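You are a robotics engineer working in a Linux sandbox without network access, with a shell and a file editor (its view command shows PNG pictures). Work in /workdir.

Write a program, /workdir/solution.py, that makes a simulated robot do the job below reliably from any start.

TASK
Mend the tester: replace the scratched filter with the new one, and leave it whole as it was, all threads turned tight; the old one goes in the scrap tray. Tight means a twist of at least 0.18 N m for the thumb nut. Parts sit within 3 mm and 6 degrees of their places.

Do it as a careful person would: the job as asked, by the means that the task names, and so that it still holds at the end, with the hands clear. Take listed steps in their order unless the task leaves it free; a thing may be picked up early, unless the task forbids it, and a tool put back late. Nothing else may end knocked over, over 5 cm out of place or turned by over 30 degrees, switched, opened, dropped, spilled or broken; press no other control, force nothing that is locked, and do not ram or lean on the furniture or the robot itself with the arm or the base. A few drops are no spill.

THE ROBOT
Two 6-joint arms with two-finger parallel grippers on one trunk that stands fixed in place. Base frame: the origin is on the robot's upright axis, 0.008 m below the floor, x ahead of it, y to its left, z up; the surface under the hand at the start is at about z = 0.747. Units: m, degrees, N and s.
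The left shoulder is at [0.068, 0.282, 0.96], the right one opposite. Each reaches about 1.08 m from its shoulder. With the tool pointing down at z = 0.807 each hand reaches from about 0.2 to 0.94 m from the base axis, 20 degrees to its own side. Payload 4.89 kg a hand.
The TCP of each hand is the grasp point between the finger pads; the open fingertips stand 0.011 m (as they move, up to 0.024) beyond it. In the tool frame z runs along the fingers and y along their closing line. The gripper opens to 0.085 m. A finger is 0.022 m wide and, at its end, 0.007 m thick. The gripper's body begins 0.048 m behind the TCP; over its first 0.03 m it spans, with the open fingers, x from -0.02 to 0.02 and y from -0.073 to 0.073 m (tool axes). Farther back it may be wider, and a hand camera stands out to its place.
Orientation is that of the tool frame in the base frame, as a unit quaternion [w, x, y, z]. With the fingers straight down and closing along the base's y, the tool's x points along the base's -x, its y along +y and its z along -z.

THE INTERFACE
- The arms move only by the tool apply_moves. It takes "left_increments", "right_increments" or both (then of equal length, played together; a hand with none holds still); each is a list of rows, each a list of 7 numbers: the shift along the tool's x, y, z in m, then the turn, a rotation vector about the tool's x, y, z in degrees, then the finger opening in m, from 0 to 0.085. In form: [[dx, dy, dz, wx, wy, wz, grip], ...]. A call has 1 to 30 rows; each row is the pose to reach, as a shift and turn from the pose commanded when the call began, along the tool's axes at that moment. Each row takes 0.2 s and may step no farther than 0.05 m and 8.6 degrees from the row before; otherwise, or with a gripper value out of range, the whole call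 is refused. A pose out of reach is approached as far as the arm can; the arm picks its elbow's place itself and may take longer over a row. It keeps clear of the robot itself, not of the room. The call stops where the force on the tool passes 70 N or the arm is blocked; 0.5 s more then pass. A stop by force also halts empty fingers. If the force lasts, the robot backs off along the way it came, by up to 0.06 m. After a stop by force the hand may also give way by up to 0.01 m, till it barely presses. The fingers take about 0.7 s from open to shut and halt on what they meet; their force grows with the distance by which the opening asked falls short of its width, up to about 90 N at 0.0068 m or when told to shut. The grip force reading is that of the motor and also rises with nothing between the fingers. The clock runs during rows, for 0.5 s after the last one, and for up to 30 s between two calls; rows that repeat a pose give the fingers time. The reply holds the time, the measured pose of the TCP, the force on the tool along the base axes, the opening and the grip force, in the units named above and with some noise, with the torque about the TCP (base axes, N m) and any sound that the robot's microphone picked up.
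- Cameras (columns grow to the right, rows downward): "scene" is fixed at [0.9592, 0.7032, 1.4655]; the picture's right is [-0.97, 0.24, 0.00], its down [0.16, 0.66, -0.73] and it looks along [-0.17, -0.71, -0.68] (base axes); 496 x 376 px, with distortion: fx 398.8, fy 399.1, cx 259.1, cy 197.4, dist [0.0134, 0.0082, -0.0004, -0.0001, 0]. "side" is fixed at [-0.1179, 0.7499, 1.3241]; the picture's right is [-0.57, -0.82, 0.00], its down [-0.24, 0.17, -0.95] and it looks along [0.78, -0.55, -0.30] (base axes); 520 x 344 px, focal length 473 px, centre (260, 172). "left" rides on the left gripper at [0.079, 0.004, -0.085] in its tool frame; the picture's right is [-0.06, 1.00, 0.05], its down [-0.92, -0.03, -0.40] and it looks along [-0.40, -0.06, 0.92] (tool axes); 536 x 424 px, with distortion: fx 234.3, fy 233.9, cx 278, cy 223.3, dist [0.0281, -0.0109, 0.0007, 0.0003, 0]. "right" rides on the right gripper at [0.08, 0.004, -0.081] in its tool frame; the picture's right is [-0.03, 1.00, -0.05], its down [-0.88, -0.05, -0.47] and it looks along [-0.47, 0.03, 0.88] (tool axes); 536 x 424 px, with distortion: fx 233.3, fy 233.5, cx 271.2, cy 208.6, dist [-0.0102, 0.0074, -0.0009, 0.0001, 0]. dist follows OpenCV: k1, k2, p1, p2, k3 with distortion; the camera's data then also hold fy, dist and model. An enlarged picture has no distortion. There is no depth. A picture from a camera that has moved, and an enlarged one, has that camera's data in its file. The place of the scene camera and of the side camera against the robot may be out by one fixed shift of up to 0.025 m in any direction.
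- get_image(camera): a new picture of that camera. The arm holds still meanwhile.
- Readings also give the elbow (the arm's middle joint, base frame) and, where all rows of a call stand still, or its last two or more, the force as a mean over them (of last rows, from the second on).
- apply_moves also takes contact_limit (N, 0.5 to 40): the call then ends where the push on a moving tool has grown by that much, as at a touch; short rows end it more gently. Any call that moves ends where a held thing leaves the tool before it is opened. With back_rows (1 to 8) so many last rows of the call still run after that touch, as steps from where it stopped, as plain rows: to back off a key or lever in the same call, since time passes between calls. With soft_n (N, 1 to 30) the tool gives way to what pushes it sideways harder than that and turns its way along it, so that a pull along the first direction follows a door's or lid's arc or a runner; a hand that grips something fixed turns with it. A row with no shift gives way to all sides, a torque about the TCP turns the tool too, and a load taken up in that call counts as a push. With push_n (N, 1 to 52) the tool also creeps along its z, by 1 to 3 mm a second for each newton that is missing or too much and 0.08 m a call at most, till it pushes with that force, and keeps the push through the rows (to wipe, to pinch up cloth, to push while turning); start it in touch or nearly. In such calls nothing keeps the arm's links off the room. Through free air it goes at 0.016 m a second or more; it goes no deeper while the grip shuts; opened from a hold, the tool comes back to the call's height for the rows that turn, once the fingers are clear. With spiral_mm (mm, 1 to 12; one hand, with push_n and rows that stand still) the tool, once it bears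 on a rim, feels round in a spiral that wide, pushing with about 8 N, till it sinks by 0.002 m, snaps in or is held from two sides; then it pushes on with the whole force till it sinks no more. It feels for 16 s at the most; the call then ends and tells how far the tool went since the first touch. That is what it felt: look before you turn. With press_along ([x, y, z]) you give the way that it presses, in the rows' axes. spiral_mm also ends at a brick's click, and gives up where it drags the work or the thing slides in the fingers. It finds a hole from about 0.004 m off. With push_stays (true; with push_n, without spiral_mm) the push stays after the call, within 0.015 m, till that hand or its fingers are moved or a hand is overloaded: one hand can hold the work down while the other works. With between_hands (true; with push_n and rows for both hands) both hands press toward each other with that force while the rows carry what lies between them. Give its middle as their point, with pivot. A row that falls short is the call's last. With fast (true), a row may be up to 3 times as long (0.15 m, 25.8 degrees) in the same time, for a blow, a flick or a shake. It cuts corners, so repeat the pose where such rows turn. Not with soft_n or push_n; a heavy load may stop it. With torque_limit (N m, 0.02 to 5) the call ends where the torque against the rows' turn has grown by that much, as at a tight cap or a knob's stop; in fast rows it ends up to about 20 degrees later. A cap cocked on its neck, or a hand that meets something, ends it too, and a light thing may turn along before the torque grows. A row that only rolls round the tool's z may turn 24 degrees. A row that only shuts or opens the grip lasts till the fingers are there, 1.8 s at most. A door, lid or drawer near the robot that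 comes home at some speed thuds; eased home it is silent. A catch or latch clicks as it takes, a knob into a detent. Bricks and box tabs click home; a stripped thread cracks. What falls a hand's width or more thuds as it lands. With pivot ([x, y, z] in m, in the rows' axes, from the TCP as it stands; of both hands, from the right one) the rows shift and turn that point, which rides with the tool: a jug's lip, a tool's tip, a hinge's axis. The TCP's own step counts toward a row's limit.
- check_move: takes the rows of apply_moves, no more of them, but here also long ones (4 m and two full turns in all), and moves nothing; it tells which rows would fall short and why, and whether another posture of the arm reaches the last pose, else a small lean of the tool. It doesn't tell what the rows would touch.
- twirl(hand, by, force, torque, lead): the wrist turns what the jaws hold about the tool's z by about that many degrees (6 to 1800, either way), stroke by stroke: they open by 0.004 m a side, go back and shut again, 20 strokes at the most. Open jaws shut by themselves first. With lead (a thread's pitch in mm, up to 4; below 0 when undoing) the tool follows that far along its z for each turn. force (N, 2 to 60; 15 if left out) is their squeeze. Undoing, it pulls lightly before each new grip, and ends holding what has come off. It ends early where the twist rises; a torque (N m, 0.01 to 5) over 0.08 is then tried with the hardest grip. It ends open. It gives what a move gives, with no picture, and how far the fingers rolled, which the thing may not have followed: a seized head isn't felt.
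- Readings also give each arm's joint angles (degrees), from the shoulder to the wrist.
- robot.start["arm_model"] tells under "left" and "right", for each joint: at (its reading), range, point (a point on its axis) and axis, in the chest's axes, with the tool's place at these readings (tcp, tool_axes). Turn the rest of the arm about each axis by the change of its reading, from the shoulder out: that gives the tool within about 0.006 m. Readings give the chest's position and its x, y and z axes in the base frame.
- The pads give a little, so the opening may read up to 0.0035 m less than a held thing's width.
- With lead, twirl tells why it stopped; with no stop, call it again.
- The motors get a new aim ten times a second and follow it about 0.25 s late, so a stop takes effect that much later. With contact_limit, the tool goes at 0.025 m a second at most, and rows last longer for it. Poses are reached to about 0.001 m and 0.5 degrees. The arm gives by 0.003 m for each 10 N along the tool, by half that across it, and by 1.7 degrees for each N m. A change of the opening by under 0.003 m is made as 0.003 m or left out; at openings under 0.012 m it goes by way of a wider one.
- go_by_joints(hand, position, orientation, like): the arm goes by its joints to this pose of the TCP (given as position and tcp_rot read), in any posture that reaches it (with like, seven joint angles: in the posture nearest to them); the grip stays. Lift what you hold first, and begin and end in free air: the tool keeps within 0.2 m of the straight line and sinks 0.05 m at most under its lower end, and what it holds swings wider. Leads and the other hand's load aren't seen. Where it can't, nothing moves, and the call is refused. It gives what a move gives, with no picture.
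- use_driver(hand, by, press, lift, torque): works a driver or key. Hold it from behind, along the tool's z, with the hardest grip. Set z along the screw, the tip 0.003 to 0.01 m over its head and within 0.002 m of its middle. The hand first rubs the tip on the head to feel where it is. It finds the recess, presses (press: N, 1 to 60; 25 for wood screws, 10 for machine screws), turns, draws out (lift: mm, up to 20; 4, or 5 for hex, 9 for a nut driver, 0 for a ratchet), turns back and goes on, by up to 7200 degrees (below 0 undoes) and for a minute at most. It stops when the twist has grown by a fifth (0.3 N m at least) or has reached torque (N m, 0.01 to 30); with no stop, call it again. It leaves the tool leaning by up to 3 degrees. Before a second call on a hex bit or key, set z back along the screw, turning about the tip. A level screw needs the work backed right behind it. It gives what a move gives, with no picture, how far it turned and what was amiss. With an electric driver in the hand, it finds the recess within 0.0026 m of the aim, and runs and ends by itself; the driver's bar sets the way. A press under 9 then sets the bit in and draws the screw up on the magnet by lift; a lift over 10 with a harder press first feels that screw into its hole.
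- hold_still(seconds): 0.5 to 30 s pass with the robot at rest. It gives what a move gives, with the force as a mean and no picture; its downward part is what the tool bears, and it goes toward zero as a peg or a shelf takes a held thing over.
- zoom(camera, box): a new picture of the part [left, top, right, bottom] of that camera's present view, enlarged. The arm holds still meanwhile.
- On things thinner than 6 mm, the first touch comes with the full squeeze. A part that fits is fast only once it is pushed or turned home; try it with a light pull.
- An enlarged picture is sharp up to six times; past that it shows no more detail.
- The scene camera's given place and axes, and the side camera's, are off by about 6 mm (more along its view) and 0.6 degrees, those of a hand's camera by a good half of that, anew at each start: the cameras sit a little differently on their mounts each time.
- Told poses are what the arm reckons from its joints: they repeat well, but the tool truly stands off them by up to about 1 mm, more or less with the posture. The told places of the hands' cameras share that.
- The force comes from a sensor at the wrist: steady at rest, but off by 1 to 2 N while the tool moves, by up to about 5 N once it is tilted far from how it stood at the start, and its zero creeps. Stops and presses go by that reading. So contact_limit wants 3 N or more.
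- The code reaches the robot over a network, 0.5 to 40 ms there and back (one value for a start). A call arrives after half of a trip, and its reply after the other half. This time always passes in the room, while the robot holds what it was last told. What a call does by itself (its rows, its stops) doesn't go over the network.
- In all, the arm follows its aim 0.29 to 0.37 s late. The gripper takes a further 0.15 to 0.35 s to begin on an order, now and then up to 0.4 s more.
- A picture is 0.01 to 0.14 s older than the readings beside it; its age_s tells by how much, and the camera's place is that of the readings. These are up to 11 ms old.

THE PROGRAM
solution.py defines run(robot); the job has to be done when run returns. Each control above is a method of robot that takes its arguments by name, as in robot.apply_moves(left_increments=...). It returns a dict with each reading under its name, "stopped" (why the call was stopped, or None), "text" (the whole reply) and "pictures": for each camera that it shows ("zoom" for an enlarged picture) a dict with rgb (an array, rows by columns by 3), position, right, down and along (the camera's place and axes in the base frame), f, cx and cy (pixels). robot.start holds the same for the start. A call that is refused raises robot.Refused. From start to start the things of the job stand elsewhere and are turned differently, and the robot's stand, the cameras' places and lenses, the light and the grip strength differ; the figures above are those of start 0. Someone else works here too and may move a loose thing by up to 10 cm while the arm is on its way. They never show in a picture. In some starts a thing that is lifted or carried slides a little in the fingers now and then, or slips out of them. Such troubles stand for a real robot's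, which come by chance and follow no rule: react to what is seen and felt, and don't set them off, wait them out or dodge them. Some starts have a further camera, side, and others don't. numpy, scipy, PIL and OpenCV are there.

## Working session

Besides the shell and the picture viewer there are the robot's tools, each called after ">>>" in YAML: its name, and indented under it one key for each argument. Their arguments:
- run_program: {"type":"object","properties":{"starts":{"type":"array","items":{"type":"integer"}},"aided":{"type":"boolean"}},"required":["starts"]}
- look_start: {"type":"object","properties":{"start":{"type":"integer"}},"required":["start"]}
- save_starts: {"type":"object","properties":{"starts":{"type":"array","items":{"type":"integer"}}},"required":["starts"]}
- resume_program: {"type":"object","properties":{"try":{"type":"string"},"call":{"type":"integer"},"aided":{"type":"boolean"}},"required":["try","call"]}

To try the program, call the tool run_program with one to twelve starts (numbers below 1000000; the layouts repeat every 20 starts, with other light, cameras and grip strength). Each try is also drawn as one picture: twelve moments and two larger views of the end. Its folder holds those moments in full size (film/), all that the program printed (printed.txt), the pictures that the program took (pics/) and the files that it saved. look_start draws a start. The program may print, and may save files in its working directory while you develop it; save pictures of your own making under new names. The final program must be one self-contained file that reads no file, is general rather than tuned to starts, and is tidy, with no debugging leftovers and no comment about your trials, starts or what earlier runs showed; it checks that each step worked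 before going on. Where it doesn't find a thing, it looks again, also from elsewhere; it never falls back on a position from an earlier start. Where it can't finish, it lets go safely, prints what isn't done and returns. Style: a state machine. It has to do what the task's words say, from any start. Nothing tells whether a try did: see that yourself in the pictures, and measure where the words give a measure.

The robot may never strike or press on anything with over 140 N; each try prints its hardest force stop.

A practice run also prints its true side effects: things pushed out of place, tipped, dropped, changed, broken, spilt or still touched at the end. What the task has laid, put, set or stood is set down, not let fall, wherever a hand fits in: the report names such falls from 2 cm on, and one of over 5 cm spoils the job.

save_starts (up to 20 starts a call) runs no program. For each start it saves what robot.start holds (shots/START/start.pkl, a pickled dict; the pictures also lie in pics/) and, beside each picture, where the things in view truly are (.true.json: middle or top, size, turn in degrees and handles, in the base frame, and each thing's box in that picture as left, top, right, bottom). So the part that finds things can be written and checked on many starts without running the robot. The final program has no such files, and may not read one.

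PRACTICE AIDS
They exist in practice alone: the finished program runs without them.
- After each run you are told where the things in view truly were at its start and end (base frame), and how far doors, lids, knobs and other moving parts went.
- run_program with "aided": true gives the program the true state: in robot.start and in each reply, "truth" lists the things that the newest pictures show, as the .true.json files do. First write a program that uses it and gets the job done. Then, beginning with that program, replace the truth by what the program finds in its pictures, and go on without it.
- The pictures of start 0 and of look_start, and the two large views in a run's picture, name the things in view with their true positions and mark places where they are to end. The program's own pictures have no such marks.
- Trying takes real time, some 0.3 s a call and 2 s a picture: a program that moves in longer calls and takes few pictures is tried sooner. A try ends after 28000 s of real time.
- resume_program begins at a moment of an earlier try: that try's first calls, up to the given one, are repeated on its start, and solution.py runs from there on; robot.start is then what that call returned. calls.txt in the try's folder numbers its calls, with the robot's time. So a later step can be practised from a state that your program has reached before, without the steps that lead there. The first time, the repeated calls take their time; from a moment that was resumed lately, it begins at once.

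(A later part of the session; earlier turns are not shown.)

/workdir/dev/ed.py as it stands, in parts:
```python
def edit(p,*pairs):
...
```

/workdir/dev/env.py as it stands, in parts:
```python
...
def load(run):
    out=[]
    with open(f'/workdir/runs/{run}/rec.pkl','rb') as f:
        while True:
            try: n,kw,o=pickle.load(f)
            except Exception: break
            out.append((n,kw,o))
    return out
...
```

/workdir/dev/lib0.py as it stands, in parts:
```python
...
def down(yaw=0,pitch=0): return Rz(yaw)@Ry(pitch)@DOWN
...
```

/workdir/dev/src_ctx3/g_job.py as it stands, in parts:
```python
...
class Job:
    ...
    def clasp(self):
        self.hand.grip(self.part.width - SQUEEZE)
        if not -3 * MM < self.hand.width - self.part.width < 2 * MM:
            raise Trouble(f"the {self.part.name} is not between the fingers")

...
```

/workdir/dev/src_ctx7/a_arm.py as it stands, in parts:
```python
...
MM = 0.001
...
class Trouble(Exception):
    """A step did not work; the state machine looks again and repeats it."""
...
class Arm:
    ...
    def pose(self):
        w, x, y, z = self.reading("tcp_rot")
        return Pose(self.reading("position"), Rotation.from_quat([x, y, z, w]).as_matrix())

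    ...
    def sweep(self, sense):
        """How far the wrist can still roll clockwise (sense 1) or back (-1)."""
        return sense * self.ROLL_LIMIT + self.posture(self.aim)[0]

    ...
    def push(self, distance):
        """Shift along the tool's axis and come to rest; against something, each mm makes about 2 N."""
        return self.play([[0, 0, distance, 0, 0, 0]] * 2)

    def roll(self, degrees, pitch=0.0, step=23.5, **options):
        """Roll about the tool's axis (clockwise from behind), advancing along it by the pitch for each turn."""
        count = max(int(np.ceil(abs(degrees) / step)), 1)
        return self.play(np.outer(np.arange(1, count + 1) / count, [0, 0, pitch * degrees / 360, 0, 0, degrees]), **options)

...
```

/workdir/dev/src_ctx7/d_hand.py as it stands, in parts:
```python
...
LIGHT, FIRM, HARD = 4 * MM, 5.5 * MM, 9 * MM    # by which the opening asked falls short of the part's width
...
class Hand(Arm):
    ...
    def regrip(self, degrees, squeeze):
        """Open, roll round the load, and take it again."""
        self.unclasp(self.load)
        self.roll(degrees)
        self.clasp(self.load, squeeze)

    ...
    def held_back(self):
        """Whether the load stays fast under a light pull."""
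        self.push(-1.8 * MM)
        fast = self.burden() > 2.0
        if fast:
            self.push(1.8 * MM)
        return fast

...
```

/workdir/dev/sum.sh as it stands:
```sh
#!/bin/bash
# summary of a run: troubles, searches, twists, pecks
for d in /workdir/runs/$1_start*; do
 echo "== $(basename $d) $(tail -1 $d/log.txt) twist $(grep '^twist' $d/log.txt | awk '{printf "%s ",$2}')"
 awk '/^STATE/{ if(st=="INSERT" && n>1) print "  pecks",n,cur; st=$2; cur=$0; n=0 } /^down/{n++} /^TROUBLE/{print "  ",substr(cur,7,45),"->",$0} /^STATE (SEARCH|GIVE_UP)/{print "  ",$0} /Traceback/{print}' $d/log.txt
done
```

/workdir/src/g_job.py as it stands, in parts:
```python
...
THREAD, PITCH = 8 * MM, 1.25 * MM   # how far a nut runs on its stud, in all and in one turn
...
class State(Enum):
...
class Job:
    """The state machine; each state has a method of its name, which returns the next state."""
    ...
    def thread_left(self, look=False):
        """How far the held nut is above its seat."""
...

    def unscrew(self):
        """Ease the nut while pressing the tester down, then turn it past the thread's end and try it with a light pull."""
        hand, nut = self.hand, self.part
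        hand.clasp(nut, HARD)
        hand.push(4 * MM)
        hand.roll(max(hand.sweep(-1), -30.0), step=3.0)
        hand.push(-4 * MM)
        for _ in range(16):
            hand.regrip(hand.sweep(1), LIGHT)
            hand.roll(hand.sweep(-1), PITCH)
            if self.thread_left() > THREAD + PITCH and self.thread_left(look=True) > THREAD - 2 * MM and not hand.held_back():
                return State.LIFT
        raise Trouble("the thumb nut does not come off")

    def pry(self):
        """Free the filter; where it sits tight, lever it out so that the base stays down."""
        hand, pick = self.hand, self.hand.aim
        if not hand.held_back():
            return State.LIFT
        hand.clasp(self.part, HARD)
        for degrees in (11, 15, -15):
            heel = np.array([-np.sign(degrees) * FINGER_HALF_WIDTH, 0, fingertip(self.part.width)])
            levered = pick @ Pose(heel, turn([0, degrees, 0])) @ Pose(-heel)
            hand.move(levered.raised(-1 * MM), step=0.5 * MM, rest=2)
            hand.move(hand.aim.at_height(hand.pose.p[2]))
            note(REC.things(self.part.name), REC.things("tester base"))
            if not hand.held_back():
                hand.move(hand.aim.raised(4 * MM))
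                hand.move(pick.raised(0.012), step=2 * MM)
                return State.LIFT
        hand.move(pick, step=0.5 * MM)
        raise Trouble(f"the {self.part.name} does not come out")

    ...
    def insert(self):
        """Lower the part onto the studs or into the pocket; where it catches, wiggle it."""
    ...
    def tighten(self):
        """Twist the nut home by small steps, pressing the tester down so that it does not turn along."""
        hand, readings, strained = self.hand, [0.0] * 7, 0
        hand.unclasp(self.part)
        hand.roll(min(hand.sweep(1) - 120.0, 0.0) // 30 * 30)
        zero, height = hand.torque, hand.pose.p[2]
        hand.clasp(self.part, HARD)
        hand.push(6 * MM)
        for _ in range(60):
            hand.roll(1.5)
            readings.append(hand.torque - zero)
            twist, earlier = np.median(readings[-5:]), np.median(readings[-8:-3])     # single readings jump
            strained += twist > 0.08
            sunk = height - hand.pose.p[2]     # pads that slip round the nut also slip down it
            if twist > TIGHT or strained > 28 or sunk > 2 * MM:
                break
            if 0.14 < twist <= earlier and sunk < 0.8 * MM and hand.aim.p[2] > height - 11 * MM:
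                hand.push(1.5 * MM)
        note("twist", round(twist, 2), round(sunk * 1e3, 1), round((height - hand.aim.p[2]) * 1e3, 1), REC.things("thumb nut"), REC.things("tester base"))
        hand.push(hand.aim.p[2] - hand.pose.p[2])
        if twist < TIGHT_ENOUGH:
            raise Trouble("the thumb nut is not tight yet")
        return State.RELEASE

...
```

```bash
cd /workdir && sed -n '/#120 t=/,/#182 t=/p' runs/032_start143/log.txt | grep -v "^track" | cut -c1-200; cat > dev/truthat.py <<'EOF'
exec(open('/workdir/dev/env.py').read())
name,a,b=sys.argv[1],int(sys.argv[2]),int(sys.argv[3]); names=sys.argv[4:]
last=None
for c,kw,o in load(name):
    if a<=o['n']<=b:
        row=[(t['name'][:6],t['centre'],t['yaw'],t['tilt']) for t in o.get('truth') or [] if any(n in t['name'] for n in names)]
        if row!=last: print(o['n'],*row)
        last=row
EOF
python dev/truthat.py 032_start143 118 182 nut base
```

```text
   #120 t=254.2 r n=15 [0.0 0.0 0.0|0 0 336|33.2] 676.7 -146.3 891.4 F 0.1 0.4 -0.1 Tz -0.01 w 33.3 0.2 j 168
   #121 t=255.5 r n=1 [0.0 0.0 0.0|0 0 0|21.2] 676.7 -146.3 891.4 F 0.14 0.55 -0.01 Tz 0.0 w 25.0 36.8 j 168
   #122 t=259.2 r n=15 [0.0 0.0 -1.2|0 0 -336|21.2] 676.6 -146.2 892.6 F 0.0 0.3 -0.5 Tz 0.0 w 25.0 37.1 j -168
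left 8.71
   #123 t=260.6 r n=1 [0.0 0.0 0.0|0 0 0|33.2] 676.6 -146.2 892.9 F 0.4 0.31 -0.64 Tz -0.01 w 33.9 0.5 j -168
   #124 t=264.3 r n=15 [0.0 0.0 0.0|0 0 336|33.2] 676.5 -146.2 892.9 F 0.4 0.1 -0.4 Tz -0.02 w 33.6 0.1 j 168
   #125 t=265.6 r n=1 [0.0 0.0 0.0|0 0 0|21.2] 676.5 -146.3 892.9 F 0.49 0.21 -0.49 Tz -0.01 w 24.3 26.0 j 168
   #126 t=269.6 r n=15 [0.0 0.0 -1.2|0 0 -336|21.2] 676.5 -146.1 894.0 F 0.4 0.1 -0.3 Tz -0.01 w 24.3 26.9 j -168
left 10.11
   #127 zoom right [227, 201, 334, 286]
nut [ 0.29 -0.06 -0.86] 0.97
left 9.24
   #128 t=270.9 r n=2 [0.0 0.0 -1.8|0 0 0|21.2] 676.5 -146.0 895.7 F 0.5 0.0 -0.6 Tz -0.01 w 24.3 27.0 j -168
   #129 t=272.2 r n=3 [0.0 0.0 0.0|0 0 0|21.2] 676.5 -146.0 895.7 F 0.29 0.17 -0.76 Tz -0.01 w 24.3 26.8 j -168
STATE LIFT thumb nut @129
   #130 t=273.5 r n=3 [0.0 0.0 -6.3|-0 -0 -0|21.2] cont=6.0 676.4 -146.2 901.7 F 0.0 0.2 -1.0 Tz -0.01 w 24.3 25.7 j -168
   #131 t=274.8 r n=3 [0.0 0.0 0.0|0 0 0|21.2] 676.4 -146.2 901.6 F 0.1 0.13 -1.02 Tz -0.02 w 24.3 26.7 j -168
STATE CARRY thumb nut @131
   #132 t=275.9 r n=1 [-0.2 -0.0 -9.6|-0 -0 -0|21.2] 676.5 -146.0 912.2 F 0.5 0.3 -0.7 Tz -0.02 w 24.3 0.1 j -168
   #133 t=276.5 r n=26 [-58.4 -129.6 0.1|-0 0 -174|21.2] 676.2 -145.0 912.2 F 0.6 0.1 -0.6 Tz -0.02 w 20.5 0.2 j -167 stopped:row 1 (: the held thing left the tool; the commanded 
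TROUBLE stopped on the way: stopped in row 1 (right hand): the held thing left the tool; the commanded pose is now the measured one
STATE RECOVER thumb nut @133 err [-0.5 -0.1  3.2] tilt 0
   #134 t=277.8 r n=3 [0.0 0.0 0.0|0 0 0|21.2] 676.2 -145.0 912.1 F 0.33 0.11 -0.73 Tz -0.02 w 20.5 0.1 j -167
   #135 t=279.2 r n=1 [0.0 0.0 0.0|0 0 0|33.2] 676.2 -145.0 912.1 F 0.33 0.08 -0.73 Tz -0.02 w 33.3 0.1 j -167
STATE CHOOSE thumb nut @135 err [-0.8  1.  20.4] tilt 0
STATE SEARCH thumb nut @135
   #136 t=282.3 r n=12 [-3.2 -8.0 -15.1|0 0 67|33.2] 673.0 -137.0 927.4 F 0.41 -0.07 -0.71 Tz -0.02 w 33.3 0.0 j -100
   #137 zoom right [224, 163, 331, 248]
   #138 t=286.5 r n=17 [-112.3 59.6 -39.9|0 0 100|33.2] 575.2 -56.0 967.0 F 0.46 -0.09 -0.37 Tz -0.02 w 33.6 0.1 j 11
   #139 zoom right [140, 222, 247, 307]
   #140 t=289.4 r n=10 [-0.1 -220.0 0.1|-0 0 -0|33.2] 622.3 -270.9 967.3 F -0.08 0.1 -0.34 Tz -0.01 w 33.3 0.1 j -11
   #141 zoom right [324, 209, 431, 294]
   #142 t=293.6 r n=17 [-78.3 100.2 39.9|-0 -0 100|33.2] 677.3 -156.3 927.5 F 0.11 -0.14 -0.28 Tz 0.01 w 33.6 0.0 j 99
   #143 zoom right [224, 163, 331, 247]
seat 0.85 1.0 1.0
STATE CHOOSE thumb nut @143 err [-0.7 -0.1 -0.1] tilt 0
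STATE APPROACH thumb nut @143
plan right BENCH [ 0.      0.     27.8198] (44.83552930219432, array([0., 0., 0.])) (-30.118257790136596, array([0., 0., 0.])) [ 0.6165 -0.0173  0.7477]
   #144 t=299.4 r n=23 [10.1 -0.6 11.7|-0 0 -145|33.2] 676.3 -145.9 915.6 F 0.15 -0.01 -0.18 Tz -0.01 w 33.3 0.1 j -45
   #145 get_image right
   #146 zoom right [168, 137, 408, 327]
tester [693.9139 -92.7595 747.7106] -107.65
tester [693.6261 -92.597  747.7106] -107.49 0.9
   #147 zoom right [226, 182, 333, 266]
check thumb nut [ 0.25 -0.09 -0.02] 0.93 1.0 1.0
STATE GRASP thumb nut @147 err [-0.6 -0.1 -0.1] tilt 0
   #148 t=300.8 r n=1 [0.0 0.0 0.0|0 0 0|33.2] 676.3 -145.9 915.6 F 0.11 -0.01 -0.21 Tz -0.01 w 33.6 0.1 j -45
   #149 t=302.1 r n=3 [-0.1 -0.1 19.0|-0 -0 -0|33.2] 675.9 -146.0 896.1 F -0.2 0.1 0.4 Tz 0.01 w 33.6 0.2 j -45
   #150 t=303.5 r n=3 [-0.1 -0.1 5.8|-0 -0 -0|33.2] cont=4.800000000000001 676.1 -145.8 890.5 F -0.1 0.4 0.2 Tz 0.01 w 33.6 0.4 j -45
   #151 t=304.8 r n=3 [0.0 0.0 0.0|0 0 0|33.2] 676.0 -145.8 890.3 F 0.1 0.2 0.13 Tz 0.01 w 33.3 0.1 j -45
   #152 t=306.1 r n=1 [0.0 0.0 0.0|0 0 0|21.2] 676.1 -145.9 890.4 F 0.22 -0.06 0.06 Tz 0.01 w 24.3 27.6 j -45
STATE UNSCREW thumb nut @152
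   #153 t=307.5 r n=1 [0.0 0.0 0.0|0 0 0|16.2] 676.1 -145.9 890.4 F 0.05 0.1 -0.04 Tz 0.01 w 24.3 90.6 j -45
   #154 t=308.6 r n=2 [0.0 0.0 4.0|0 0 0|16.2] 676.1 -145.9 890.4 F -2.1 -0.7 8.2 Tz 0.01 w 24.3 90.7 j -45
   #155 t=311.3 r n=10 [0.0 0.0 -0.0|0 0 -30|16.2] 680.6 -144.9 892.0 F 8.7 3.2 7.2 Tz -1.32 w 25.0 91.1 j -73
   #156 t=312.5 r n=2 [0.0 0.0 -4.0|0 0 0|16.2] 679.2 -145.6 891.8 F 8.5 2.9 -0.3 Tz -0.87 w 25.0 91.3 j -74
   #157 t=314.6 r n=1 [0.0 0.0 0.0|0 0 0|33.2] 679.4 -145.2 891.7 F 0.81 0.52 -0.57 Tz 0.0 w 33.3 0.0 j -73
   #158 t=317.6 r n=11 [0.0 0.0 0.0|0 0 243|33.2] 676.6 -146.6 891.1 F -0.2 -0.2 -0.2 Tz 0.0 w 33.3 0.0 j 168
   #159 t=319.1 r n=1 [0.0 0.0 0.0|0 0 0|21.2] 676.4 -146.6 891.4 F 0.28 -0.87 0.04 Tz -0.03 w 25.0 36.9 j 168
   #160 t=322.8 r n=15 [0.0 0.0 -1.2|0 0 -336|21.2] 676.4 -146.1 891.4 F 0.6 -1.8 0.3 Tz -0.01 w 25.0 36.2 j -168
left 7.51
   #161 t=324.1 r n=1 [0.0 0.0 0.0|0 0 0|33.2] 676.3 -146.1 891.4 F 0.4 -0.07 -0.23 Tz -0.01 w 33.6 0.0 j -168
   #162 t=328.0 r n=15 [0.0 0.0 0.0|0 0 336|33.2] 676.5 -146.2 891.7 F 0.7 0.2 -0.2 Tz 0.0 w 33.9 0.0 j 168
   #163 t=329.5 r n=1 [0.0 0.0 0.0|0 0 0|21.2] 676.5 -146.2 891.8 F 0.65 -0.07 -0.03 Tz 0.0 w 24.3 26.5 j 168
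   #164 t=333.2 r n=15 [0.0 0.0 -1.2|0 0 -336|21.2] 676.6 -146.8 892.9 F -0.3 -2.2 -0.5 Tz 0.0 w 24.3 26.5 j -168
left 9.01
   #165 t=334.6 r n=1 [0.0 0.0 0.0|0 0 0|33.2] 676.8 -146.1 893.0 F 0.22 -0.42 -0.57 Tz 0.0 w 33.6 0.3 j -168
   #166 t=338.3 r n=15 [0.0 0.0 0.0|0 0 336|33.2] 676.9 -146.2 892.9 F 0.3 0.0 -0.2 Tz -0.01 w 33.6 0.0 j 168
   #167 t=339.6 r n=1 [0.0 0.0 0.0|0 0 0|21.2] 676.9 -146.2 893.1 F 0.33 0.04 -0.03 Tz -0.01 w 25.0 35.0 j 168
   #168 t=343.5 r n=15 [0.0 0.0 -1.2|0 0 -336|21.2] 676.5 -146.3 893.8 F 0.0 -1.9 -0.2 Tz 0.0 w 25.0 35.3 j -168
left 9.91
   #169 zoom right [227, 201, 334, 286]
nut [ 0.63  0.12 -3.58] 0.9
left 6.33
   #170 t=344.8 r n=2 [0.0 0.0 -1.8|0 0 0|21.2] 676.6 -146.1 895.7 F 0.1 0.1 -0.9 Tz 0.01 w 25.0 35.0 j -168
   #171 t=346.1 r n=3 [0.0 0.0 0.0|0 0 0|21.2] 676.6 -146.2 895.7 F 0.29 -0.09 -1.18 Tz 0.01 w 25.0 34.6 j -168
STATE LIFT thumb nut @171
   #172 t=347.4 r n=3 [0.0 0.0 -9.0|0 0 0|21.2] cont=6.0 676.5 -145.8 905.1 F 0.2 0.2 -1.1 Tz -0.02 w 25.0 34.9 j -168
   #173 t=348.7 r n=3 [0.0 0.0 0.0|0 0 0|21.2] 676.4 -145.7 905.0 F 0.28 0.19 -1.26 Tz -0.02 w 25.0 34.3 j -168
STATE CARRY thumb nut @173
   #174 t=349.8 r n=1 [0.0 -0.3 -9.1|0 -0 -0|21.2] 676.6 -146.0 914.3 F 0.1 0.5 -1.4 Tz -0.02 w 25.0 34.9 j -168
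   #175 t=355.7 r n=26 [-58.4 -129.2 0.5|0 -0 -174|21.2] 616.5 -17.6 914.1 F 0.2 -0.4 -0.8 Tz 0.0 w 25.0 35.2 j 30
   #176 t=357.9 r n=7 [0.0 -0.0 100.0|0 -0 0|21.2] 616.4 -16.7 814.4 F 0.18 0.27 -0.57 Tz 0.01 w 25.0 34.5 j 30
   #177 get_image right
   #178 zoom right [226, 195, 334, 280]
hold thumb nut [ 1.7 -0.  -0.8] 0.3 0.98
STATE SET_DOWN thumb nut @178 err [ 1.4 -0.6 -2. ] tilt 0
   #179 t=359.0 r n=1 [-0.0 -0.2 5.1|0 -0 0|21.2] 616.5 -16.7 809.5 F -0.1 0.1 -0.2 Tz 0.0 w 25.0 35.6 j 30
   #180 t=361.0 r n=6 [-0.0 -0.2 22.1|0 -0 0|21.2] cont=4.800000000000001 616.4 -17.4 787.7 F 0.2 0.4 -0.7 Tz 0.0 w 25.0 34.5 j 30
   #181 t=364.3 r n=25 [-0.0 0.0 23.1|0 -0 0|21.2] cont=3.0 616.3 -17.4 777.5 F 0.0 0.3 0.4 Tz 0.0 w 25.0 34.8 j 30 stopped:row 14 ): the force on the tool changed by as much as
down [-0.1598 -0.1005 -1.6093]
STATE RELEASE thumb nut @181
   #182 t=365.6 r n=1 [0.0 0.0 0.0|0 0 0|33.2] 616.3 -17.4 777.5 F -0.08 -0.03 0.11 Tz 0.0 w 33.6 0.0 j 30
118 ('tester', [0.694, -0.093, 0.808], -108.0, 0) ('thumb ', [0.599, -0.205, 0.755], 67.0, 0) ('thumb ', [0.676, -0.146, 0.87], -29.0, 0)
121 ('tester', [0.694, -0.093, 0.808], -108.0, 0) ('thumb ', [0.599, -0.205, 0.755], 67.0, 0) ('thumb ', [0.676, -0.146, 0.87], -28.0, 0)
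122 ('tester', [0.694, -0.093, 0.808], -108.0, 0) ('thumb ', [0.599, -0.205, 0.755], 67.0, 0) ('thumb ', [0.676, -0.146, 0.871], -52.0, 0)
123 ('tester', [0.694, -0.093, 0.808], -108.0, 0) ('thumb ', [0.599, -0.205, 0.755], 67.0, 0) ('thumb ', [0.676, -0.146, 0.87], -51.0, 0)
126 ('tester', [0.694, -0.093, 0.808], -108.0, 0) ('thumb ', [0.599, -0.205, 0.755], 67.0, 0) ('thumb ', [0.676, -0.146, 0.872], -74.0, 0)
128 ('tester', [0.694, -0.093, 0.808], -108.0, 0) ('thumb ', [0.599, -0.205, 0.755], 67.0, 0) ('thumb ', [0.676, -0.146, 0.873], -75.0, 0)
130 ('tester', [0.694, -0.093, 0.808], -108.0, 0) ('thumb ', [0.599, -0.205, 0.755], 67.0, 0) ('thumb ', [0.676, -0.146, 0.879], -75.0, 0)
132 ('tester', [0.694, -0.093, 0.808], -108.0, 0) ('thumb ', [0.599, -0.205, 0.755], 67.0, 0) ('thumb ', [0.677, -0.146, 0.87], -75.0, 0)
152 ('tester', [0.693, -0.093, 0.808], -108.0, 0) ('thumb ', [0.599, -0.205, 0.755], 67.0, 0) ('thumb ', [0.676, -0.146, 0.87], -75.0, 0)
155 ('tester', [0.682, -0.087, 0.809], -88.0, 2) ('thumb ', [0.599, -0.205, 0.755], 67.0, 0) ('thumb ', [0.681, -0.143, 0.872], -53.0, 2)
156 ('tester', [0.68, -0.087, 0.81], -87.0, 3) ('thumb ', [0.597, -0.205, 0.755], 67.0, 0) ('thumb ', [0.68, -0.144, 0.872], -53.0, 2)
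157 ('tester', [0.681, -0.088, 0.808], -89.0, 0) ('thumb ', [0.597, -0.205, 0.755], 67.0, 0) ('thumb ', [0.682, -0.144, 0.87], -54.0, 0)
158 ('tester', [0.681, -0.091, 0.808], -91.0, 0) ('thumb ', [0.597, -0.205, 0.755], 67.0, 0) ('thumb ', [0.681, -0.147, 0.87], -118.0, 0)
159 ('tester', [0.681, -0.089, 0.808], -91.0, 0) ('thumb ', [0.597, -0.205, 0.755], 67.0, 0) ('thumb ', [0.679, -0.145, 0.87], -118.0, 0)
160 ('tester', [0.681, -0.091, 0.808], -92.0, 0) ('thumb ', [0.597, -0.205, 0.755], 67.0, 0) ('thumb ', [0.68, -0.146, 0.87], -142.0, 0)
161 ('tester', [0.681, -0.09, 0.808], -92.0, 0) ('thumb ', [0.597, -0.205, 0.755], 67.0, 0) ('thumb ', [0.679, -0.146, 0.87], -142.0, 0)
163 ('tester', [0.681, -0.089, 0.808], -92.0, 0) ('thumb ', [0.597, -0.205, 0.755], 67.0, 0) ('thumb ', [0.679, -0.145, 0.87], -141.0, 0)
164 ('tester', [0.681, -0.091, 0.808], -92.0, 0) ('thumb ', [0.597, -0.205, 0.755], 67.0, 0) ('thumb ', [0.679, -0.147, 0.871], -165.0, 0)
165 ('tester', [0.681, -0.09, 0.808], -92.0, 0) ('thumb ', [0.597, -0.205, 0.755], 67.0, 0) ('thumb ', [0.679, -0.146, 0.87], -164.0, 0)
167 ('tester', [0.681, -0.09, 0.808], -92.0, 0) ('thumb ', [0.597, -0.205, 0.755], 67.0, 0) ('thumb ', [0.678, -0.145, 0.87], -164.0, 0)
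168 ('tester', [0.681, -0.09, 0.808], -92.0, 0) ('thumb ', [0.597, -0.205, 0.755], 67.0, 0) ('thumb ', [0.678, -0.146, 0.871], 172.0, 0)
170 ('tester', [0.681, -0.09, 0.808], -92.0, 0) ('thumb ', [0.597, -0.205, 0.755], 67.0, 0) ('thumb ', [0.678, -0.146, 0.873], 172.0, 0)
172 ('tester', [0.681, -0.09, 0.808], -92.0, 0) ('thumb ', [0.597, -0.205, 0.755], 67.0, 0) ('thumb ', [0.678, -0.146, 0.882], 172.0, 0)
174 ('tester', [0.681, -0.09, 0.808], -92.0, 0) ('thumb ', [0.597, -0.205, 0.755], 67.0, 0) ('thumb ', [0.678, -0.146, 0.892], 172.0, 0)
175 ('tester', [0.681, -0.09, 0.808], -92.0, 0) ('thumb ', [0.597, -0.205, 0.755], 67.0, 0) ('thumb ', [0.615, -0.017, 0.891], -14.0, 0)
176 ('tester', [0.681, -0.09, 0.808], -92.0, 0) ('thumb ', [0.597, -0.205, 0.755], 67.0, 0) ('thumb ', [0.615, -0.016, 0.792], -14.0, 0)
179 ('tester', [0.681, -0.09, 0.808], -92.0, 0) ('thumb ', [0.597, -0.205, 0.755], 67.0, 0) ('thumb ', [0.615, -0.016, 0.787], -14.0, 0)
180 ('tester', [0.681, -0.09, 0.808], -92.0, 0) ('thumb ', [0.597, -0.205, 0.755], 67.0, 0) ('thumb ', [0.615, -0.017, 0.765], -14.0, 0)
181 ('tester', [0.681, -0.09, 0.808], -92.0, 0) ('thumb ', [0.597, -0.205, 0.755], 67.0, 0) ('thumb ', [0.615, -0.017, 0.755], -14.0, 0)
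```

```bash
cd /workdir && python - <<'EOF'
import sys; sys.path.insert(0,'/workdir/dev')
from ed import edit
edit('src/g_job.py',
(("    def unscrew(self):","    def pry(self):"),'''    def unscrew(self):
        """Ease the nut while pressing the tester down, then turn it past the thread's end and try it with a light pull."""
        hand, nut, stiff = self.hand, self.part, True
        for _ in range(20):
            left = self.thread_left()
            if stiff and left < THREAD / 2:
                hand.clasp(nut, HARD)
                hand.push(4 * MM)
                hand.roll(max(hand.sweep(-1), -30.0), step=3.0, torque_limit=0.6)
                hand.relax()
            elif stiff or (left > THREAD + PITCH and self.thread_left(look=True) > THREAD - 2 * MM):
                if not hand.held_back():
                    return State.LIFT
            hand.regrip(hand.sweep(1), LIGHT)
            stiff = hand.roll(hand.sweep(-1), PITCH, torque_limit=0.12)
        raise Trouble("the thumb nut does not come off")

'''),
("        hand.push(hand.aim.p[2] - hand.pose.p[2])\n","        hand.relax()\n"))
edit('src/a_arm.py',
("    def roll(self, degrees,",'''    def relax(self):
        """Stop pushing down."""
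        return self.push(self.aim.p[2] - self.pose.p[2])

    def roll(self, degrees,'''))
EOF
grep -h -B1 "^left" runs/032_*/log.txt runs/028_*/log.txt | grep -A1 "torq=0.1.*stopped" | grep "^left" | awk '{printf "%s ",$2}'; echo; grep -h -A3 "torq=0.1.*stopped" runs/032_*/log.txt runs/028_*/log.txt | grep "^left" | awk '{printf "%s ",$2}'; python dev/build.py resume=032_start143:143
```

```text
0.75 0.75 0.85 0.13 0.28 0.12 0.32 -0.01 0.09 0.19 0.26 0.31 0.37 0.85 -0.33 -0.01 -0.13 0.58 0.14 0.66 -2.23 1.3 0.42 -0.37 -0.29 -0.36 0.31 -0.47 resume (143, 'CHOOSE')
2056 lines
```

```bash
cd /workdir && cat > dev/exp10.py <<'EOF'
# end once the bridge is up next
_approach0=Job.approach
def _approach(self):
    return State.END if self.part is self.bench.bridge else _approach0(self)
Job.approach=_approach
EOF
python dev/build.py resume=032_start143:143 exp=dev/exp10.py; for n in 023 025 028 032; do bash dev/sum.sh $n | grep -B1 TROUBLE | cut -c1-150; done; cat dev/exp5.py dev/exp6.py
```

```text
resume (143, 'CHOOSE')
2062 lines
   STATE SEARCH scratched filter @286
   LIFT new filter @337 -> TROUBLE the new filter did not come free
   STATE SEARCH new filter @341
   LIFT new filter @367 -> TROUBLE the new filter did not come free
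   STATE SEARCH new filter @371
   INSERT stage plate @428 err [ 0.1 -0.6 -0.6]  -> TROUBLE the stage plate does not go into its place
--
== 023_start106 real time 2189 cpu 41 twist 0.27 0.28 
   INSERT spacer tube @335 err [-1.2 -1.2  5.8]  -> TROUBLE the spacer tube does not go into its place
== 025_start110 real time 2346 cpu 311 twist 0.31 
   CARRY thumb nut @502 -> TROUBLE stopped on the way: stopped in row 6 (left hand): the held thing left the tool; the commanded pose is now the measu
   STATE SEARCH thumb nut @505
   CARRY thumb nut @530 -> TROUBLE stopped on the way: stopped in row 6 (left hand): the held thing left the tool; the commanded pose is now the measu
   STATE SEARCH thumb nut @533
   SEARCH thumb nut @533 -> TROUBLE the thumb nut was not found
   STATE SEARCH thumb nut @679
   SEARCH thumb nut @679 -> TROUBLE the thumb nut was not found
--
== 025_start113 real time 1812 cpu 44 twist 0.3 0.28 
   CARRY stage plate @230 -> TROUBLE stopped on the way: stopped in row 6 (left hand): the held thing left the tool; the commanded pose is now the mea
   STATE SEARCH stage plate @236
   CARRY thumb nut @442 -> TROUBLE stopped on the way: stopped in row 9 (left hand): the held thing left the tool; the commanded pose is now the measu
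--
== 025_start114 real time 1782 cpu 38 twist 0.26 0.32 
   CARRY thumb nut @409 -> TROUBLE stopped on the way: stopped in row 6 (left hand): the held thing left the tool; the commanded pose is now the measu
--
== 025_start116 real time 1848 cpu 58 twist 0.28 0.29 
   CARRY thumb nut @67 -> TROUBLE stopped on the way: stopped in row 11 (left hand): the held thing left the tool; the commanded pose is now the measu
--
  pecks 2 STATE INSERT stage plate @328 err [-0.9  2.2 -0.7] tilt 0
   TIGHTEN thumb nut @467 -> TROUBLE the thumb nut is not tight yet
--
== 025_start119 real time 1849 cpu 33 twist 0.29 0.06 0.29 
   PRY scratched filter @253 -> TROUBLE the scratched filter does not come out
   TIGHTEN thumb nut @604 -> TROUBLE the thumb nut is not tight yet
== 028_start141 real time 2375 cpu 50 twist 0.27 0.26 
   CARRY eyepiece bridge @159 -> TROUBLE stopped on the way: stopped in row 8 (left hand): the held thing left the tool; the commanded pose is now the
== 032_start143 real time 1958 cpu 44 twist 0.26 0.26 
   CARRY thumb nut @131 -> TROUBLE stopped on the way: stopped in row 1 (right hand): the held thing left the tool; the commanded pose is now the meas
--
== 032_start149 real time 1794 cpu 52 twist 0.39 0.26 
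   CARRY spacer tube @183 -> TROUBLE stopped on the way: stopped in row 8 (left hand): the held thing left the tool; the commanded pose is now the mea
# fault injection for testing the recovery: the fingers open for a moment somewhere on the way
_rng=np.random.default_rng(); _seen=set(); _travel=Job.travel
def _drop_travel(self,goal,*t):
    hand=self.hand; key=len(self.steps)
    if not hand.load or key in _seen: return _travel(self,goal,*t)
    _seen.add(key)
    if _rng.random()>(0.45 if hand.load.shape in (NUT,TUBE) else 0.7 if hand.load.shape is BRIDGE else 0.4): return _travel(self,goal,*t)
    path=[]; a=hand.aim
    for c in self.planner.route(hand,goal): path+=hand.line(a,c,0.025); a=c
    k=int(_rng.integers(3,max(4,min(len(path)-1,24))))
    path=(path+[path[-1]]*4)[:k+3]; rows=[]
    for i,p in enumerate(path):
        s=hand.aim.inverse()@p; rows.append([*map(float,np.r_[s.p,turn_vector(s.R)]),float(hand.opening if i<k else hand.load.width+3*MM)])
    r=hand.link.call('apply_moves',**{hand.side+'_increments':rows}); hand.aim=hand.pose if r['stopped'] else path[-1]
    hand.grip(hand.opening); note('DROPPED',hand.load.name,(hand.pose@hand.hold).p)
    raise Trouble('DROP')
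Job.travel=_drop_travel
# fault injection for testing the recovery: setbacks raised in several states
_rng=np.random.default_rng(); _seen=set()
def _once(job,tag,p):
    key=(tag,len(job.steps))
    if key in _seen: return False
    _seen.add(key); return _rng.random()<p
_sd,_ct,_st,_rl=Job.set_down,Job.check_tester,Job.start_thread,Job.insert
def _set_down(self):
    if _once(self,'sd',0.3):
        self.planner.failed.append(self.plan.place); raise Trouble('FORCED set_down')
    return _sd(self)
def _check_tester(self):
    _ct(self)
    if _once(self,'ct',0.15): note('FORCED base lost'); self.bench.lose(self.bench.base)
def _insert(self):
    s=_rl(self)
    if s is not State.SEARCH and self.part.shape is not NUT and self.part is not self.bench.new and _once(self,'in',0.35):
        self.part.mounted=False; raise Trouble('FORCED insert')
    return s
def _start_thread(self):
    if _once(self,'st',0.5):
        note('FORCED start_thread'); hb=Hand.held_back; Hand.held_back=lambda h:False
        try: return _st(self)
        finally: Hand.held_back=hb
    return _st(self)
Job.set_down,Job.check_tester,Job.start_thread,Job.insert=_set_down,_check_tester,_start_thread,_insert
```

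>>> resume_program:
  try: "032_start143"
  call: 143
  aided: true

```text
start 143: the program ran to its end; ended at 364 s after 49 calls; force stops 0; side effects: none; picture: runs/033_start143/film.png
truly, at the start (base frame, m): tester base middle [0.694, -0.093, 0.808], turned -108.0 degrees; new filter middle [0.708, -0.242, 0.753], turned -136.0 degrees; stage plate middle [0.694, -0.093, 0.794], turned -108.0 degrees; eyepiece bridge middle [0.694, -0.093, 0.858], turned -108.0 degrees; spacer tube middle [0.711, -0.04, 0.823], turned -108.0 degrees; spacer tube middle [0.676, -0.146, 0.823], turned -108.0 degrees; thumb nut middle [0.711, -0.04, 0.864], turned 18.0 degrees; thumb nut middle [0.676, -0.146, 0.864], turned 85.0 degrees; scratched filter middle [0.694, -0.093, 0.783], turned -108.0 degrees; scrap top [0.694, -0.381, 0.752], turned -72.0 degrees; scrap tray middle [0.694, -0.381, 0.759], turned -72.0 degrees; teal cloth middle [0.681, -0.56, 0.761], its own corners [[0.678, -0.517, 0.742], [0.595, -0.523, 0.756], [0.658, -0.509, 0.791], [0.815, -0.57, 0.738]], 18% lying open
truly, at the end (base frame, m): tester base middle [0.694, -0.093, 0.808], turned -108.0 degrees; new filter middle [0.708, -0.242, 0.753], turned -136.0 degrees; stage plate middle [0.694, -0.093, 0.794], turned -108.0 degrees; eyepiece bridge middle [0.694, -0.093, 0.858], turned -108.0 degrees; spacer tube middle [0.711, -0.039, 0.823], turned -108.0 degrees; spacer tube middle [0.677, -0.146, 0.823], turned -108.0 degrees; thumb nut middle [0.599, -0.205, 0.755], turned 67.0 degrees; thumb nut middle [0.617, -0.017, 0.755], turned -140.0 degrees; scratched filter middle [0.694, -0.093, 0.783], turned -108.0 degrees; scrap top [0.694, -0.381, 0.752],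 turned -72.0 degrees; work board middle [0.708, -0.109, 0.749], turned -95.0 degrees; leaflet middle [0.965, -0.05, 0.87], turned -94.0 degrees; scrap tray middle [0.694, -0.381, 0.759], turned -72.0 degrees
carry: stopped on the way: stopped in row 3 (right hand): the held thing left the tool; the commanded pose is now the measured one
```

```bash
cd /workdir && grep -v "^track" runs/033_start143/log.txt | cut -c1-190; python dev/truthat.py 033_start143 140 200 nut base | cut -c1-200
```

```text
STATE CHOOSE thumb nut @143 err [-0.7 -0.1 -0.1] tilt 0
STATE APPROACH thumb nut @143
plan right BENCH [ 0.      0.     27.8198] (44.83552930219432, array([0., 0., 0.])) (-30.118257790136596, array([0., 0., 0.])) [ 0.6165 -0.0173  0.7477]
   #144 t=299.2 r n=23 [10.1 -0.6 11.6|-0 0 -145|33.2] 676.5 -146.0 915.4 F -0.07 0.14 -0.18 Tz 0.0 w 33.6 0.0 j -45
   #145 get_image right
   #146 zoom right [168, 137, 408, 327]
tester [693.9139 -92.7595 747.7106] -107.65
tester [693.5716 -92.5606 747.7106] -107.47 0.84
   #147 zoom right [226, 182, 333, 266]
check thumb nut [ 0.3  -0.09 -0.21] 0.92 1.0 1.0
STATE GRASP thumb nut @147 err [-0.6 -0.  -0.3] tilt 0
   #148 t=300.6 r n=1 [0.0 0.0 0.0|0 0 0|33.2] 676.5 -146.0 915.4 F -0.21 0.21 -0.14 Tz 0.0 w 33.3 0.0 j -45
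   #149 t=302.0 r n=3 [-0.1 -0.1 18.9|0 -0 -0|33.2] 676.5 -146.1 896.6 F 0.1 -0.3 0.2 Tz 0.01 w 33.3 0.0 j -45
   #150 t=303.3 r n=3 [-0.0 0.0 6.2|0 -0 -0|33.2] cont=4.800000000000001 676.6 -145.9 890.7 F 0.2 0.1 0.6 Tz 0.01 w 33.3 0.0 j -45
   #151 t=304.6 r n=3 [0.0 0.0 0.0|0 0 0|33.2] 676.5 -145.9 890.7 F 0.22 0.33 0.42 Tz 0.02 w 33.3 0.3 j -45
   #152 t=306.0 r n=1 [0.0 0.0 0.0|0 0 0|21.2] 676.5 -146.0 890.7 F 0.18 0.2 0.47 Tz 0.01 w 24.3 27.6 j -45
STATE UNSCREW thumb nut @152
left 6.81
   #153 t=307.1 r n=2 [0.0 0.0 -1.8|0 0 0|21.2] 676.5 -146.0 890.8 F 0.2 0.3 -2.2 Tz 0.03 w 24.3 27.9 j -45
   #154 t=308.4 r n=3 [0.0 0.0 0.0|0 0 0|21.2] 676.4 -145.8 892.1 F 0.17 0.19 -1.26 Tz 0.0 w 24.3 27.1 j -45
STATE LIFT thumb nut @154
   #155 t=309.8 r n=3 [0.0 0.0 -9.0|-0 -0 -0|21.2] cont=6.0 676.4 -146.1 901.5 F 0.4 0.2 -0.9 Tz -0.01 w 24.3 27.3 j -45
   #156 t=311.1 r n=3 [0.0 0.0 0.0|0 0 0|21.2] 676.4 -146.1 901.5 F 0.23 0.04 -1.22 Tz 0.0 w 24.3 27.5 j -45
STATE CARRY thumb nut @156
   #157 t=312.6 r n=3 [0.1 0.0 -29.1|-0 0 -0|21.2] 676.2 -145.8 930.1 F 0.1 0.3 -1.1 Tz 0.0 w 20.8 0.1 j -45 stopped:row 3 (: the held thing left the tool; the commanded 
TROUBLE stopped on the way: stopped in row 3 (right hand): the held thing left the tool; the commanded pose is now the measured one
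STATE RECOVER thumb nut @157 err [ 0.4 -0.  -0.3] tilt 0
   #158 t=313.9 r n=3 [0.0 0.0 0.0|0 0 0|21.2] 676.2 -145.8 929.9 F 0.01 0.07 -0.96 Tz -0.01 w 21.8 0.0 j -45
   #159 t=315.3 r n=1 [0.0 0.0 0.0|0 0 0|33.2] 676.2 -145.8 930.0 F 0.0 0.05 -0.92 Tz -0.01 w 33.6 0.1 j -45
STATE CHOOSE thumb nut @159 err [ 0.2  0.2 39.1] tilt 0
STATE SEARCH thumb nut @159
   #160 t=318.2 r n=11 [-5.9 7.6 2.8|-0 -0 -55|33.2] 673.0 -137.3 927.7 F 0.26 -0.28 -0.34 Tz 0.0 w 33.6 0.0 j -99
   #161 zoom right [224, 163, 331, 248]
   #162 t=322.4 r n=17 [-112.4 59.6 -40.0|-0 -0 100|33.2] 575.2 -55.9 967.7 F 0.2 -0.04 -0.49 Tz -0.01 w 33.6 0.0 j 10
   #163 zoom right [139, 222, 246, 307]
   #164 t=325.2 r n=10 [0.2 -220.0 -0.2|0 0 0|33.2] 622.2 -270.7 967.7 F 0.3 0.11 -0.25 Tz -0.01 w 33.6 0.2 j -11
   #165 zoom right [324, 209, 431, 294]
   #166 t=329.4 r n=17 [-78.4 100.1 40.0|-0 -0 100|33.2] 677.1 -156.1 927.4 F -0.14 0.08 -0.21 Tz -0.01 w 33.6 0.0 j 99
   #167 zoom right [224, 163, 331, 248]
seat 0.95 1.0 1.0
STATE CHOOSE thumb nut @167 err [ 0.5 -0.  -0.2] tilt 0
STATE APPROACH thumb nut @167
plan right BENCH [ 0.      0.     27.8198] (45.01810901254083, array([0., 0., 0.])) (-30.118257790136596, array([0., 0., 0.])) [ 0.6165 -0.0173  0.7477]
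   #168 t=335.3 r n=23 [10.0 -0.2 11.6|-0 -0 -145|33.2] 676.2 -146.0 915.9 F 0.48 0.06 -0.06 Tz 0.0 w 33.6 0.1 j -45
   #169 get_image right
   #170 zoom right [169, 136, 408, 325]
tester [693.5716 -92.5606 747.7106] -107.47
tester [693.8944 -92.4861 747.7106] -107.7 0.89
   #171 zoom right [225, 182, 332, 266]
check thumb nut [-0.13 -0.02  0.15] 0.91 1.0 1.0
STATE GRASP thumb nut @171 err [ 0.5  0.1 -0.1] tilt 0
   #172 t=336.7 r n=1 [0.0 0.0 0.0|0 0 0|33.2] 676.3 -146.1 915.9 F 0.38 -0.04 -0.14 Tz 0.0 w 33.6 0.1 j -45
   #173 t=338.1 r n=3 [-0.1 0.0 19.1|-0 0 0|33.2] 676.1 -145.9 896.5 F 0.5 0.2 0.4 Tz 0.02 w 33.6 0.1 j -45
   #174 t=339.4 r n=3 [-0.0 -0.1 5.9|0 0 -0|33.2] cont=4.800000000000001 676.4 -146.0 890.9 F 0.7 0.2 0.3 Tz 0.01 w 33.6 0.0 j -45
   #175 t=340.7 r n=3 [0.0 0.0 0.0|0 0 0|33.2] 676.3 -146.0 890.9 F 0.37 0.23 0.32 Tz 0.01 w 33.6 0.0 j -45
   #176 t=342.0 r n=1 [0.0 0.0 0.0|0 0 0|21.2] 676.7 -146.1 891.0 F -0.03 -0.44 0.59 Tz 0.02 w 24.3 27.7 j -45
STATE UNSCREW thumb nut @176
left 7.11
   #177 t=343.2 r n=2 [0.0 0.0 -1.8|0 0 0|21.2] 676.8 -146.1 893.2 F 0.3 0.3 -0.7 Tz -0.01 w 24.3 27.0 j -45
   #178 t=344.5 r n=3 [0.0 0.0 0.0|0 0 0|21.2] 676.7 -146.1 892.7 F 0.07 0.3 -0.74 Tz 0.0 w 24.3 27.2 j -45
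STATE LIFT thumb nut @178
   #179 t=345.8 r n=3 [-0.0 -0.0 -8.4|-0 0 -0|21.2] cont=6.0 676.9 -146.1 900.7 F 0.1 0.3 -1.3 Tz 0.0 w 24.3 27.2 j -45
   #180 t=347.2 r n=3 [0.0 0.0 0.0|0 0 0|21.2] 676.9 -146.1 900.7 F 0.08 0.22 -1.15 Tz -0.01 w 24.3 27.0 j -45
STATE CARRY thumb nut @180
   #181 t=348.6 r n=3 [-0.0 -0.3 -29.6|-0 0 0|21.2] 676.8 -145.9 930.3 F 0.6 0.3 -0.8 Tz -0.01 w 24.3 27.1 j -45
   #182 t=351.4 r n=10 [-75.6 120.5 -0.1|-0 -0 63|21.2] 616.3 -17.2 930.4 F 0.5 -0.5 -0.8 Tz 0.0 w 24.3 27.2 j 30
   #183 t=353.7 r n=8 [-0.1 -0.1 120.0|0 -0 0|21.2] 616.8 -17.8 810.6 F 0.24 0.59 -0.38 Tz 0.02 w 24.3 27.6 j 30
   #184 get_image right
   #185 zoom right [227, 198, 334, 283]
hold thumb nut [ 0.1  0.2 -0. ] 0.5 0.95
STATE SET_DOWN thumb nut @185 err [-0.2  0.2 -0.2] tilt 0
   #186 t=354.8 r n=1 [0.1 0.1 5.0|-0 -0 0|21.2] 616.7 -17.6 805.6 F -0.1 0.1 -0.3 Tz 0.01 w 24.3 27.1 j 30
   #187 t=356.8 r n=6 [0.1 0.1 22.0|-0 -0 0|21.2] cont=4.800000000000001 617.0 -17.6 783.7 F 0.3 -0.1 -0.4 Tz 0.01 w 24.3 27.4 j 30
   #188 t=359.8 r n=25 [0.1 0.1 23.0|-0 -0 0|21.2] cont=3.0 616.6 -17.3 775.5 F 0.6 -0.4 0.0 Tz 0.01 w 24.3 27.1 j 30 stopped:row 12 ): the force on the tool changed by as much as
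down [ 0.1395 -0.0076 -0.0304]
STATE RELEASE thumb nut @188
   #189 t=361.1 r n=1 [0.0 0.0 0.0|0 0 0|33.2] 616.7 -17.3 775.5 F 0.33 -0.05 0.01 Tz 0.01 w 33.6 0.1 j 30
   #190 t=362.5 r n=3 [0.0 -0.0 -15.6|-0 -0 -0|33.2] 616.6 -17.3 790.7 F 0.2 0.3 -0.9 Tz -0.01 w 33.6 0.0 j 30
STATE VERIFY thumb nut @190
   #191 t=364.2 r n=5 [0.0 -0.0 -25.0|0 0 0|33.2] 616.5 -17.7 816.2 F 0.19 -0.06 -0.62 Tz -0.02 w 33.6 0.7 j 30
   #192 zoom right [225, 172, 333, 257]
check thumb nut [0.22 0.09 0.  ] 0.94 1.0 1.0
STATE CHOOSE thumb nut @192 err [-0.3 -0.2 -0.3] tilt 0
STATE APPROACH eyepiece bridge @192
real time 86 cpu 3
144 ('tester', [0.694, -0.093, 0.808], -108.0, 0) ('thumb ', [0.599, -0.205, 0.755], 67.0, 0) ('thumb ', [0.677, -0.146, 0.87], -75.0, 0)
152 ('tester', [0.693, -0.093, 0.808], -108.0, 0) ('thumb ', [0.599, -0.205, 0.755], 67.0, 0) ('thumb ', [0.676, -0.146, 0.87], -75.0, 0)
154 ('tester', [0.693, -0.093, 0.808], -108.0, 0) ('thumb ', [0.599, -0.205, 0.755], 67.0, 0) ('thumb ', [0.676, -0.146, 0.871], -75.0, 0)
155 ('tester', [0.693, -0.093, 0.808], -108.0, 0) ('thumb ', [0.599, -0.205, 0.755], 67.0, 0) ('thumb ', [0.676, -0.146, 0.881], -75.0, 0)
157 ('tester', [0.694, -0.093, 0.808], -108.0, 0) ('thumb ', [0.599, -0.205, 0.755], 67.0, 0) ('thumb ', [0.676, -0.146, 0.87], -78.0, 0)
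176 ('tester', [0.694, -0.093, 0.808], -108.0, 0) ('thumb ', [0.599, -0.205, 0.755], 67.0, 0) ('thumb ', [0.677, -0.146, 0.87], -78.0, 0)
177 ('tester', [0.694, -0.093, 0.808], -108.0, 0) ('thumb ', [0.599, -0.205, 0.755], 67.0, 0) ('thumb ', [0.677, -0.146, 0.872], -78.0, 0)
179 ('tester', [0.694, -0.093, 0.808], -108.0, 0) ('thumb ', [0.599, -0.205, 0.755], 67.0, 0) ('thumb ', [0.677, -0.146, 0.88], -78.0, 0)
181 ('tester', [0.694, -0.093, 0.808], -108.0, 0) ('thumb ', [0.599, -0.205, 0.755], 67.0, 0) ('thumb ', [0.677, -0.146, 0.91], -78.0, 0)
182 ('tester', [0.694, -0.093, 0.808], -108.0, 0) ('thumb ', [0.599, -0.205, 0.755], 67.0, 0) ('thumb ', [0.616, -0.017, 0.91], -140.0, 0)
183 ('tester', [0.694, -0.093, 0.808], -108.0, 0) ('thumb ', [0.599, -0.205, 0.755], 67.0, 0) ('thumb ', [0.617, -0.018, 0.79], -140.0, 0)
186 ('tester', [0.694, -0.093, 0.808], -108.0, 0) ('thumb ', [0.599, -0.205, 0.755], 67.0, 0) ('thumb ', [0.617, -0.018, 0.785], -140.0, 0)
187 ('tester', [0.694, -0.093, 0.808], -108.0, 0) ('thumb ', [0.599, -0.205, 0.755], 67.0, 0) ('thumb ', [0.617, -0.018, 0.763], -140.0, 0)
188 ('tester', [0.694, -0.093, 0.808], -108.0, 0) ('thumb ', [0.599, -0.205, 0.755], 67.0, 0) ('thumb ', [0.617, -0.017, 0.755], -140.0, 0)
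```

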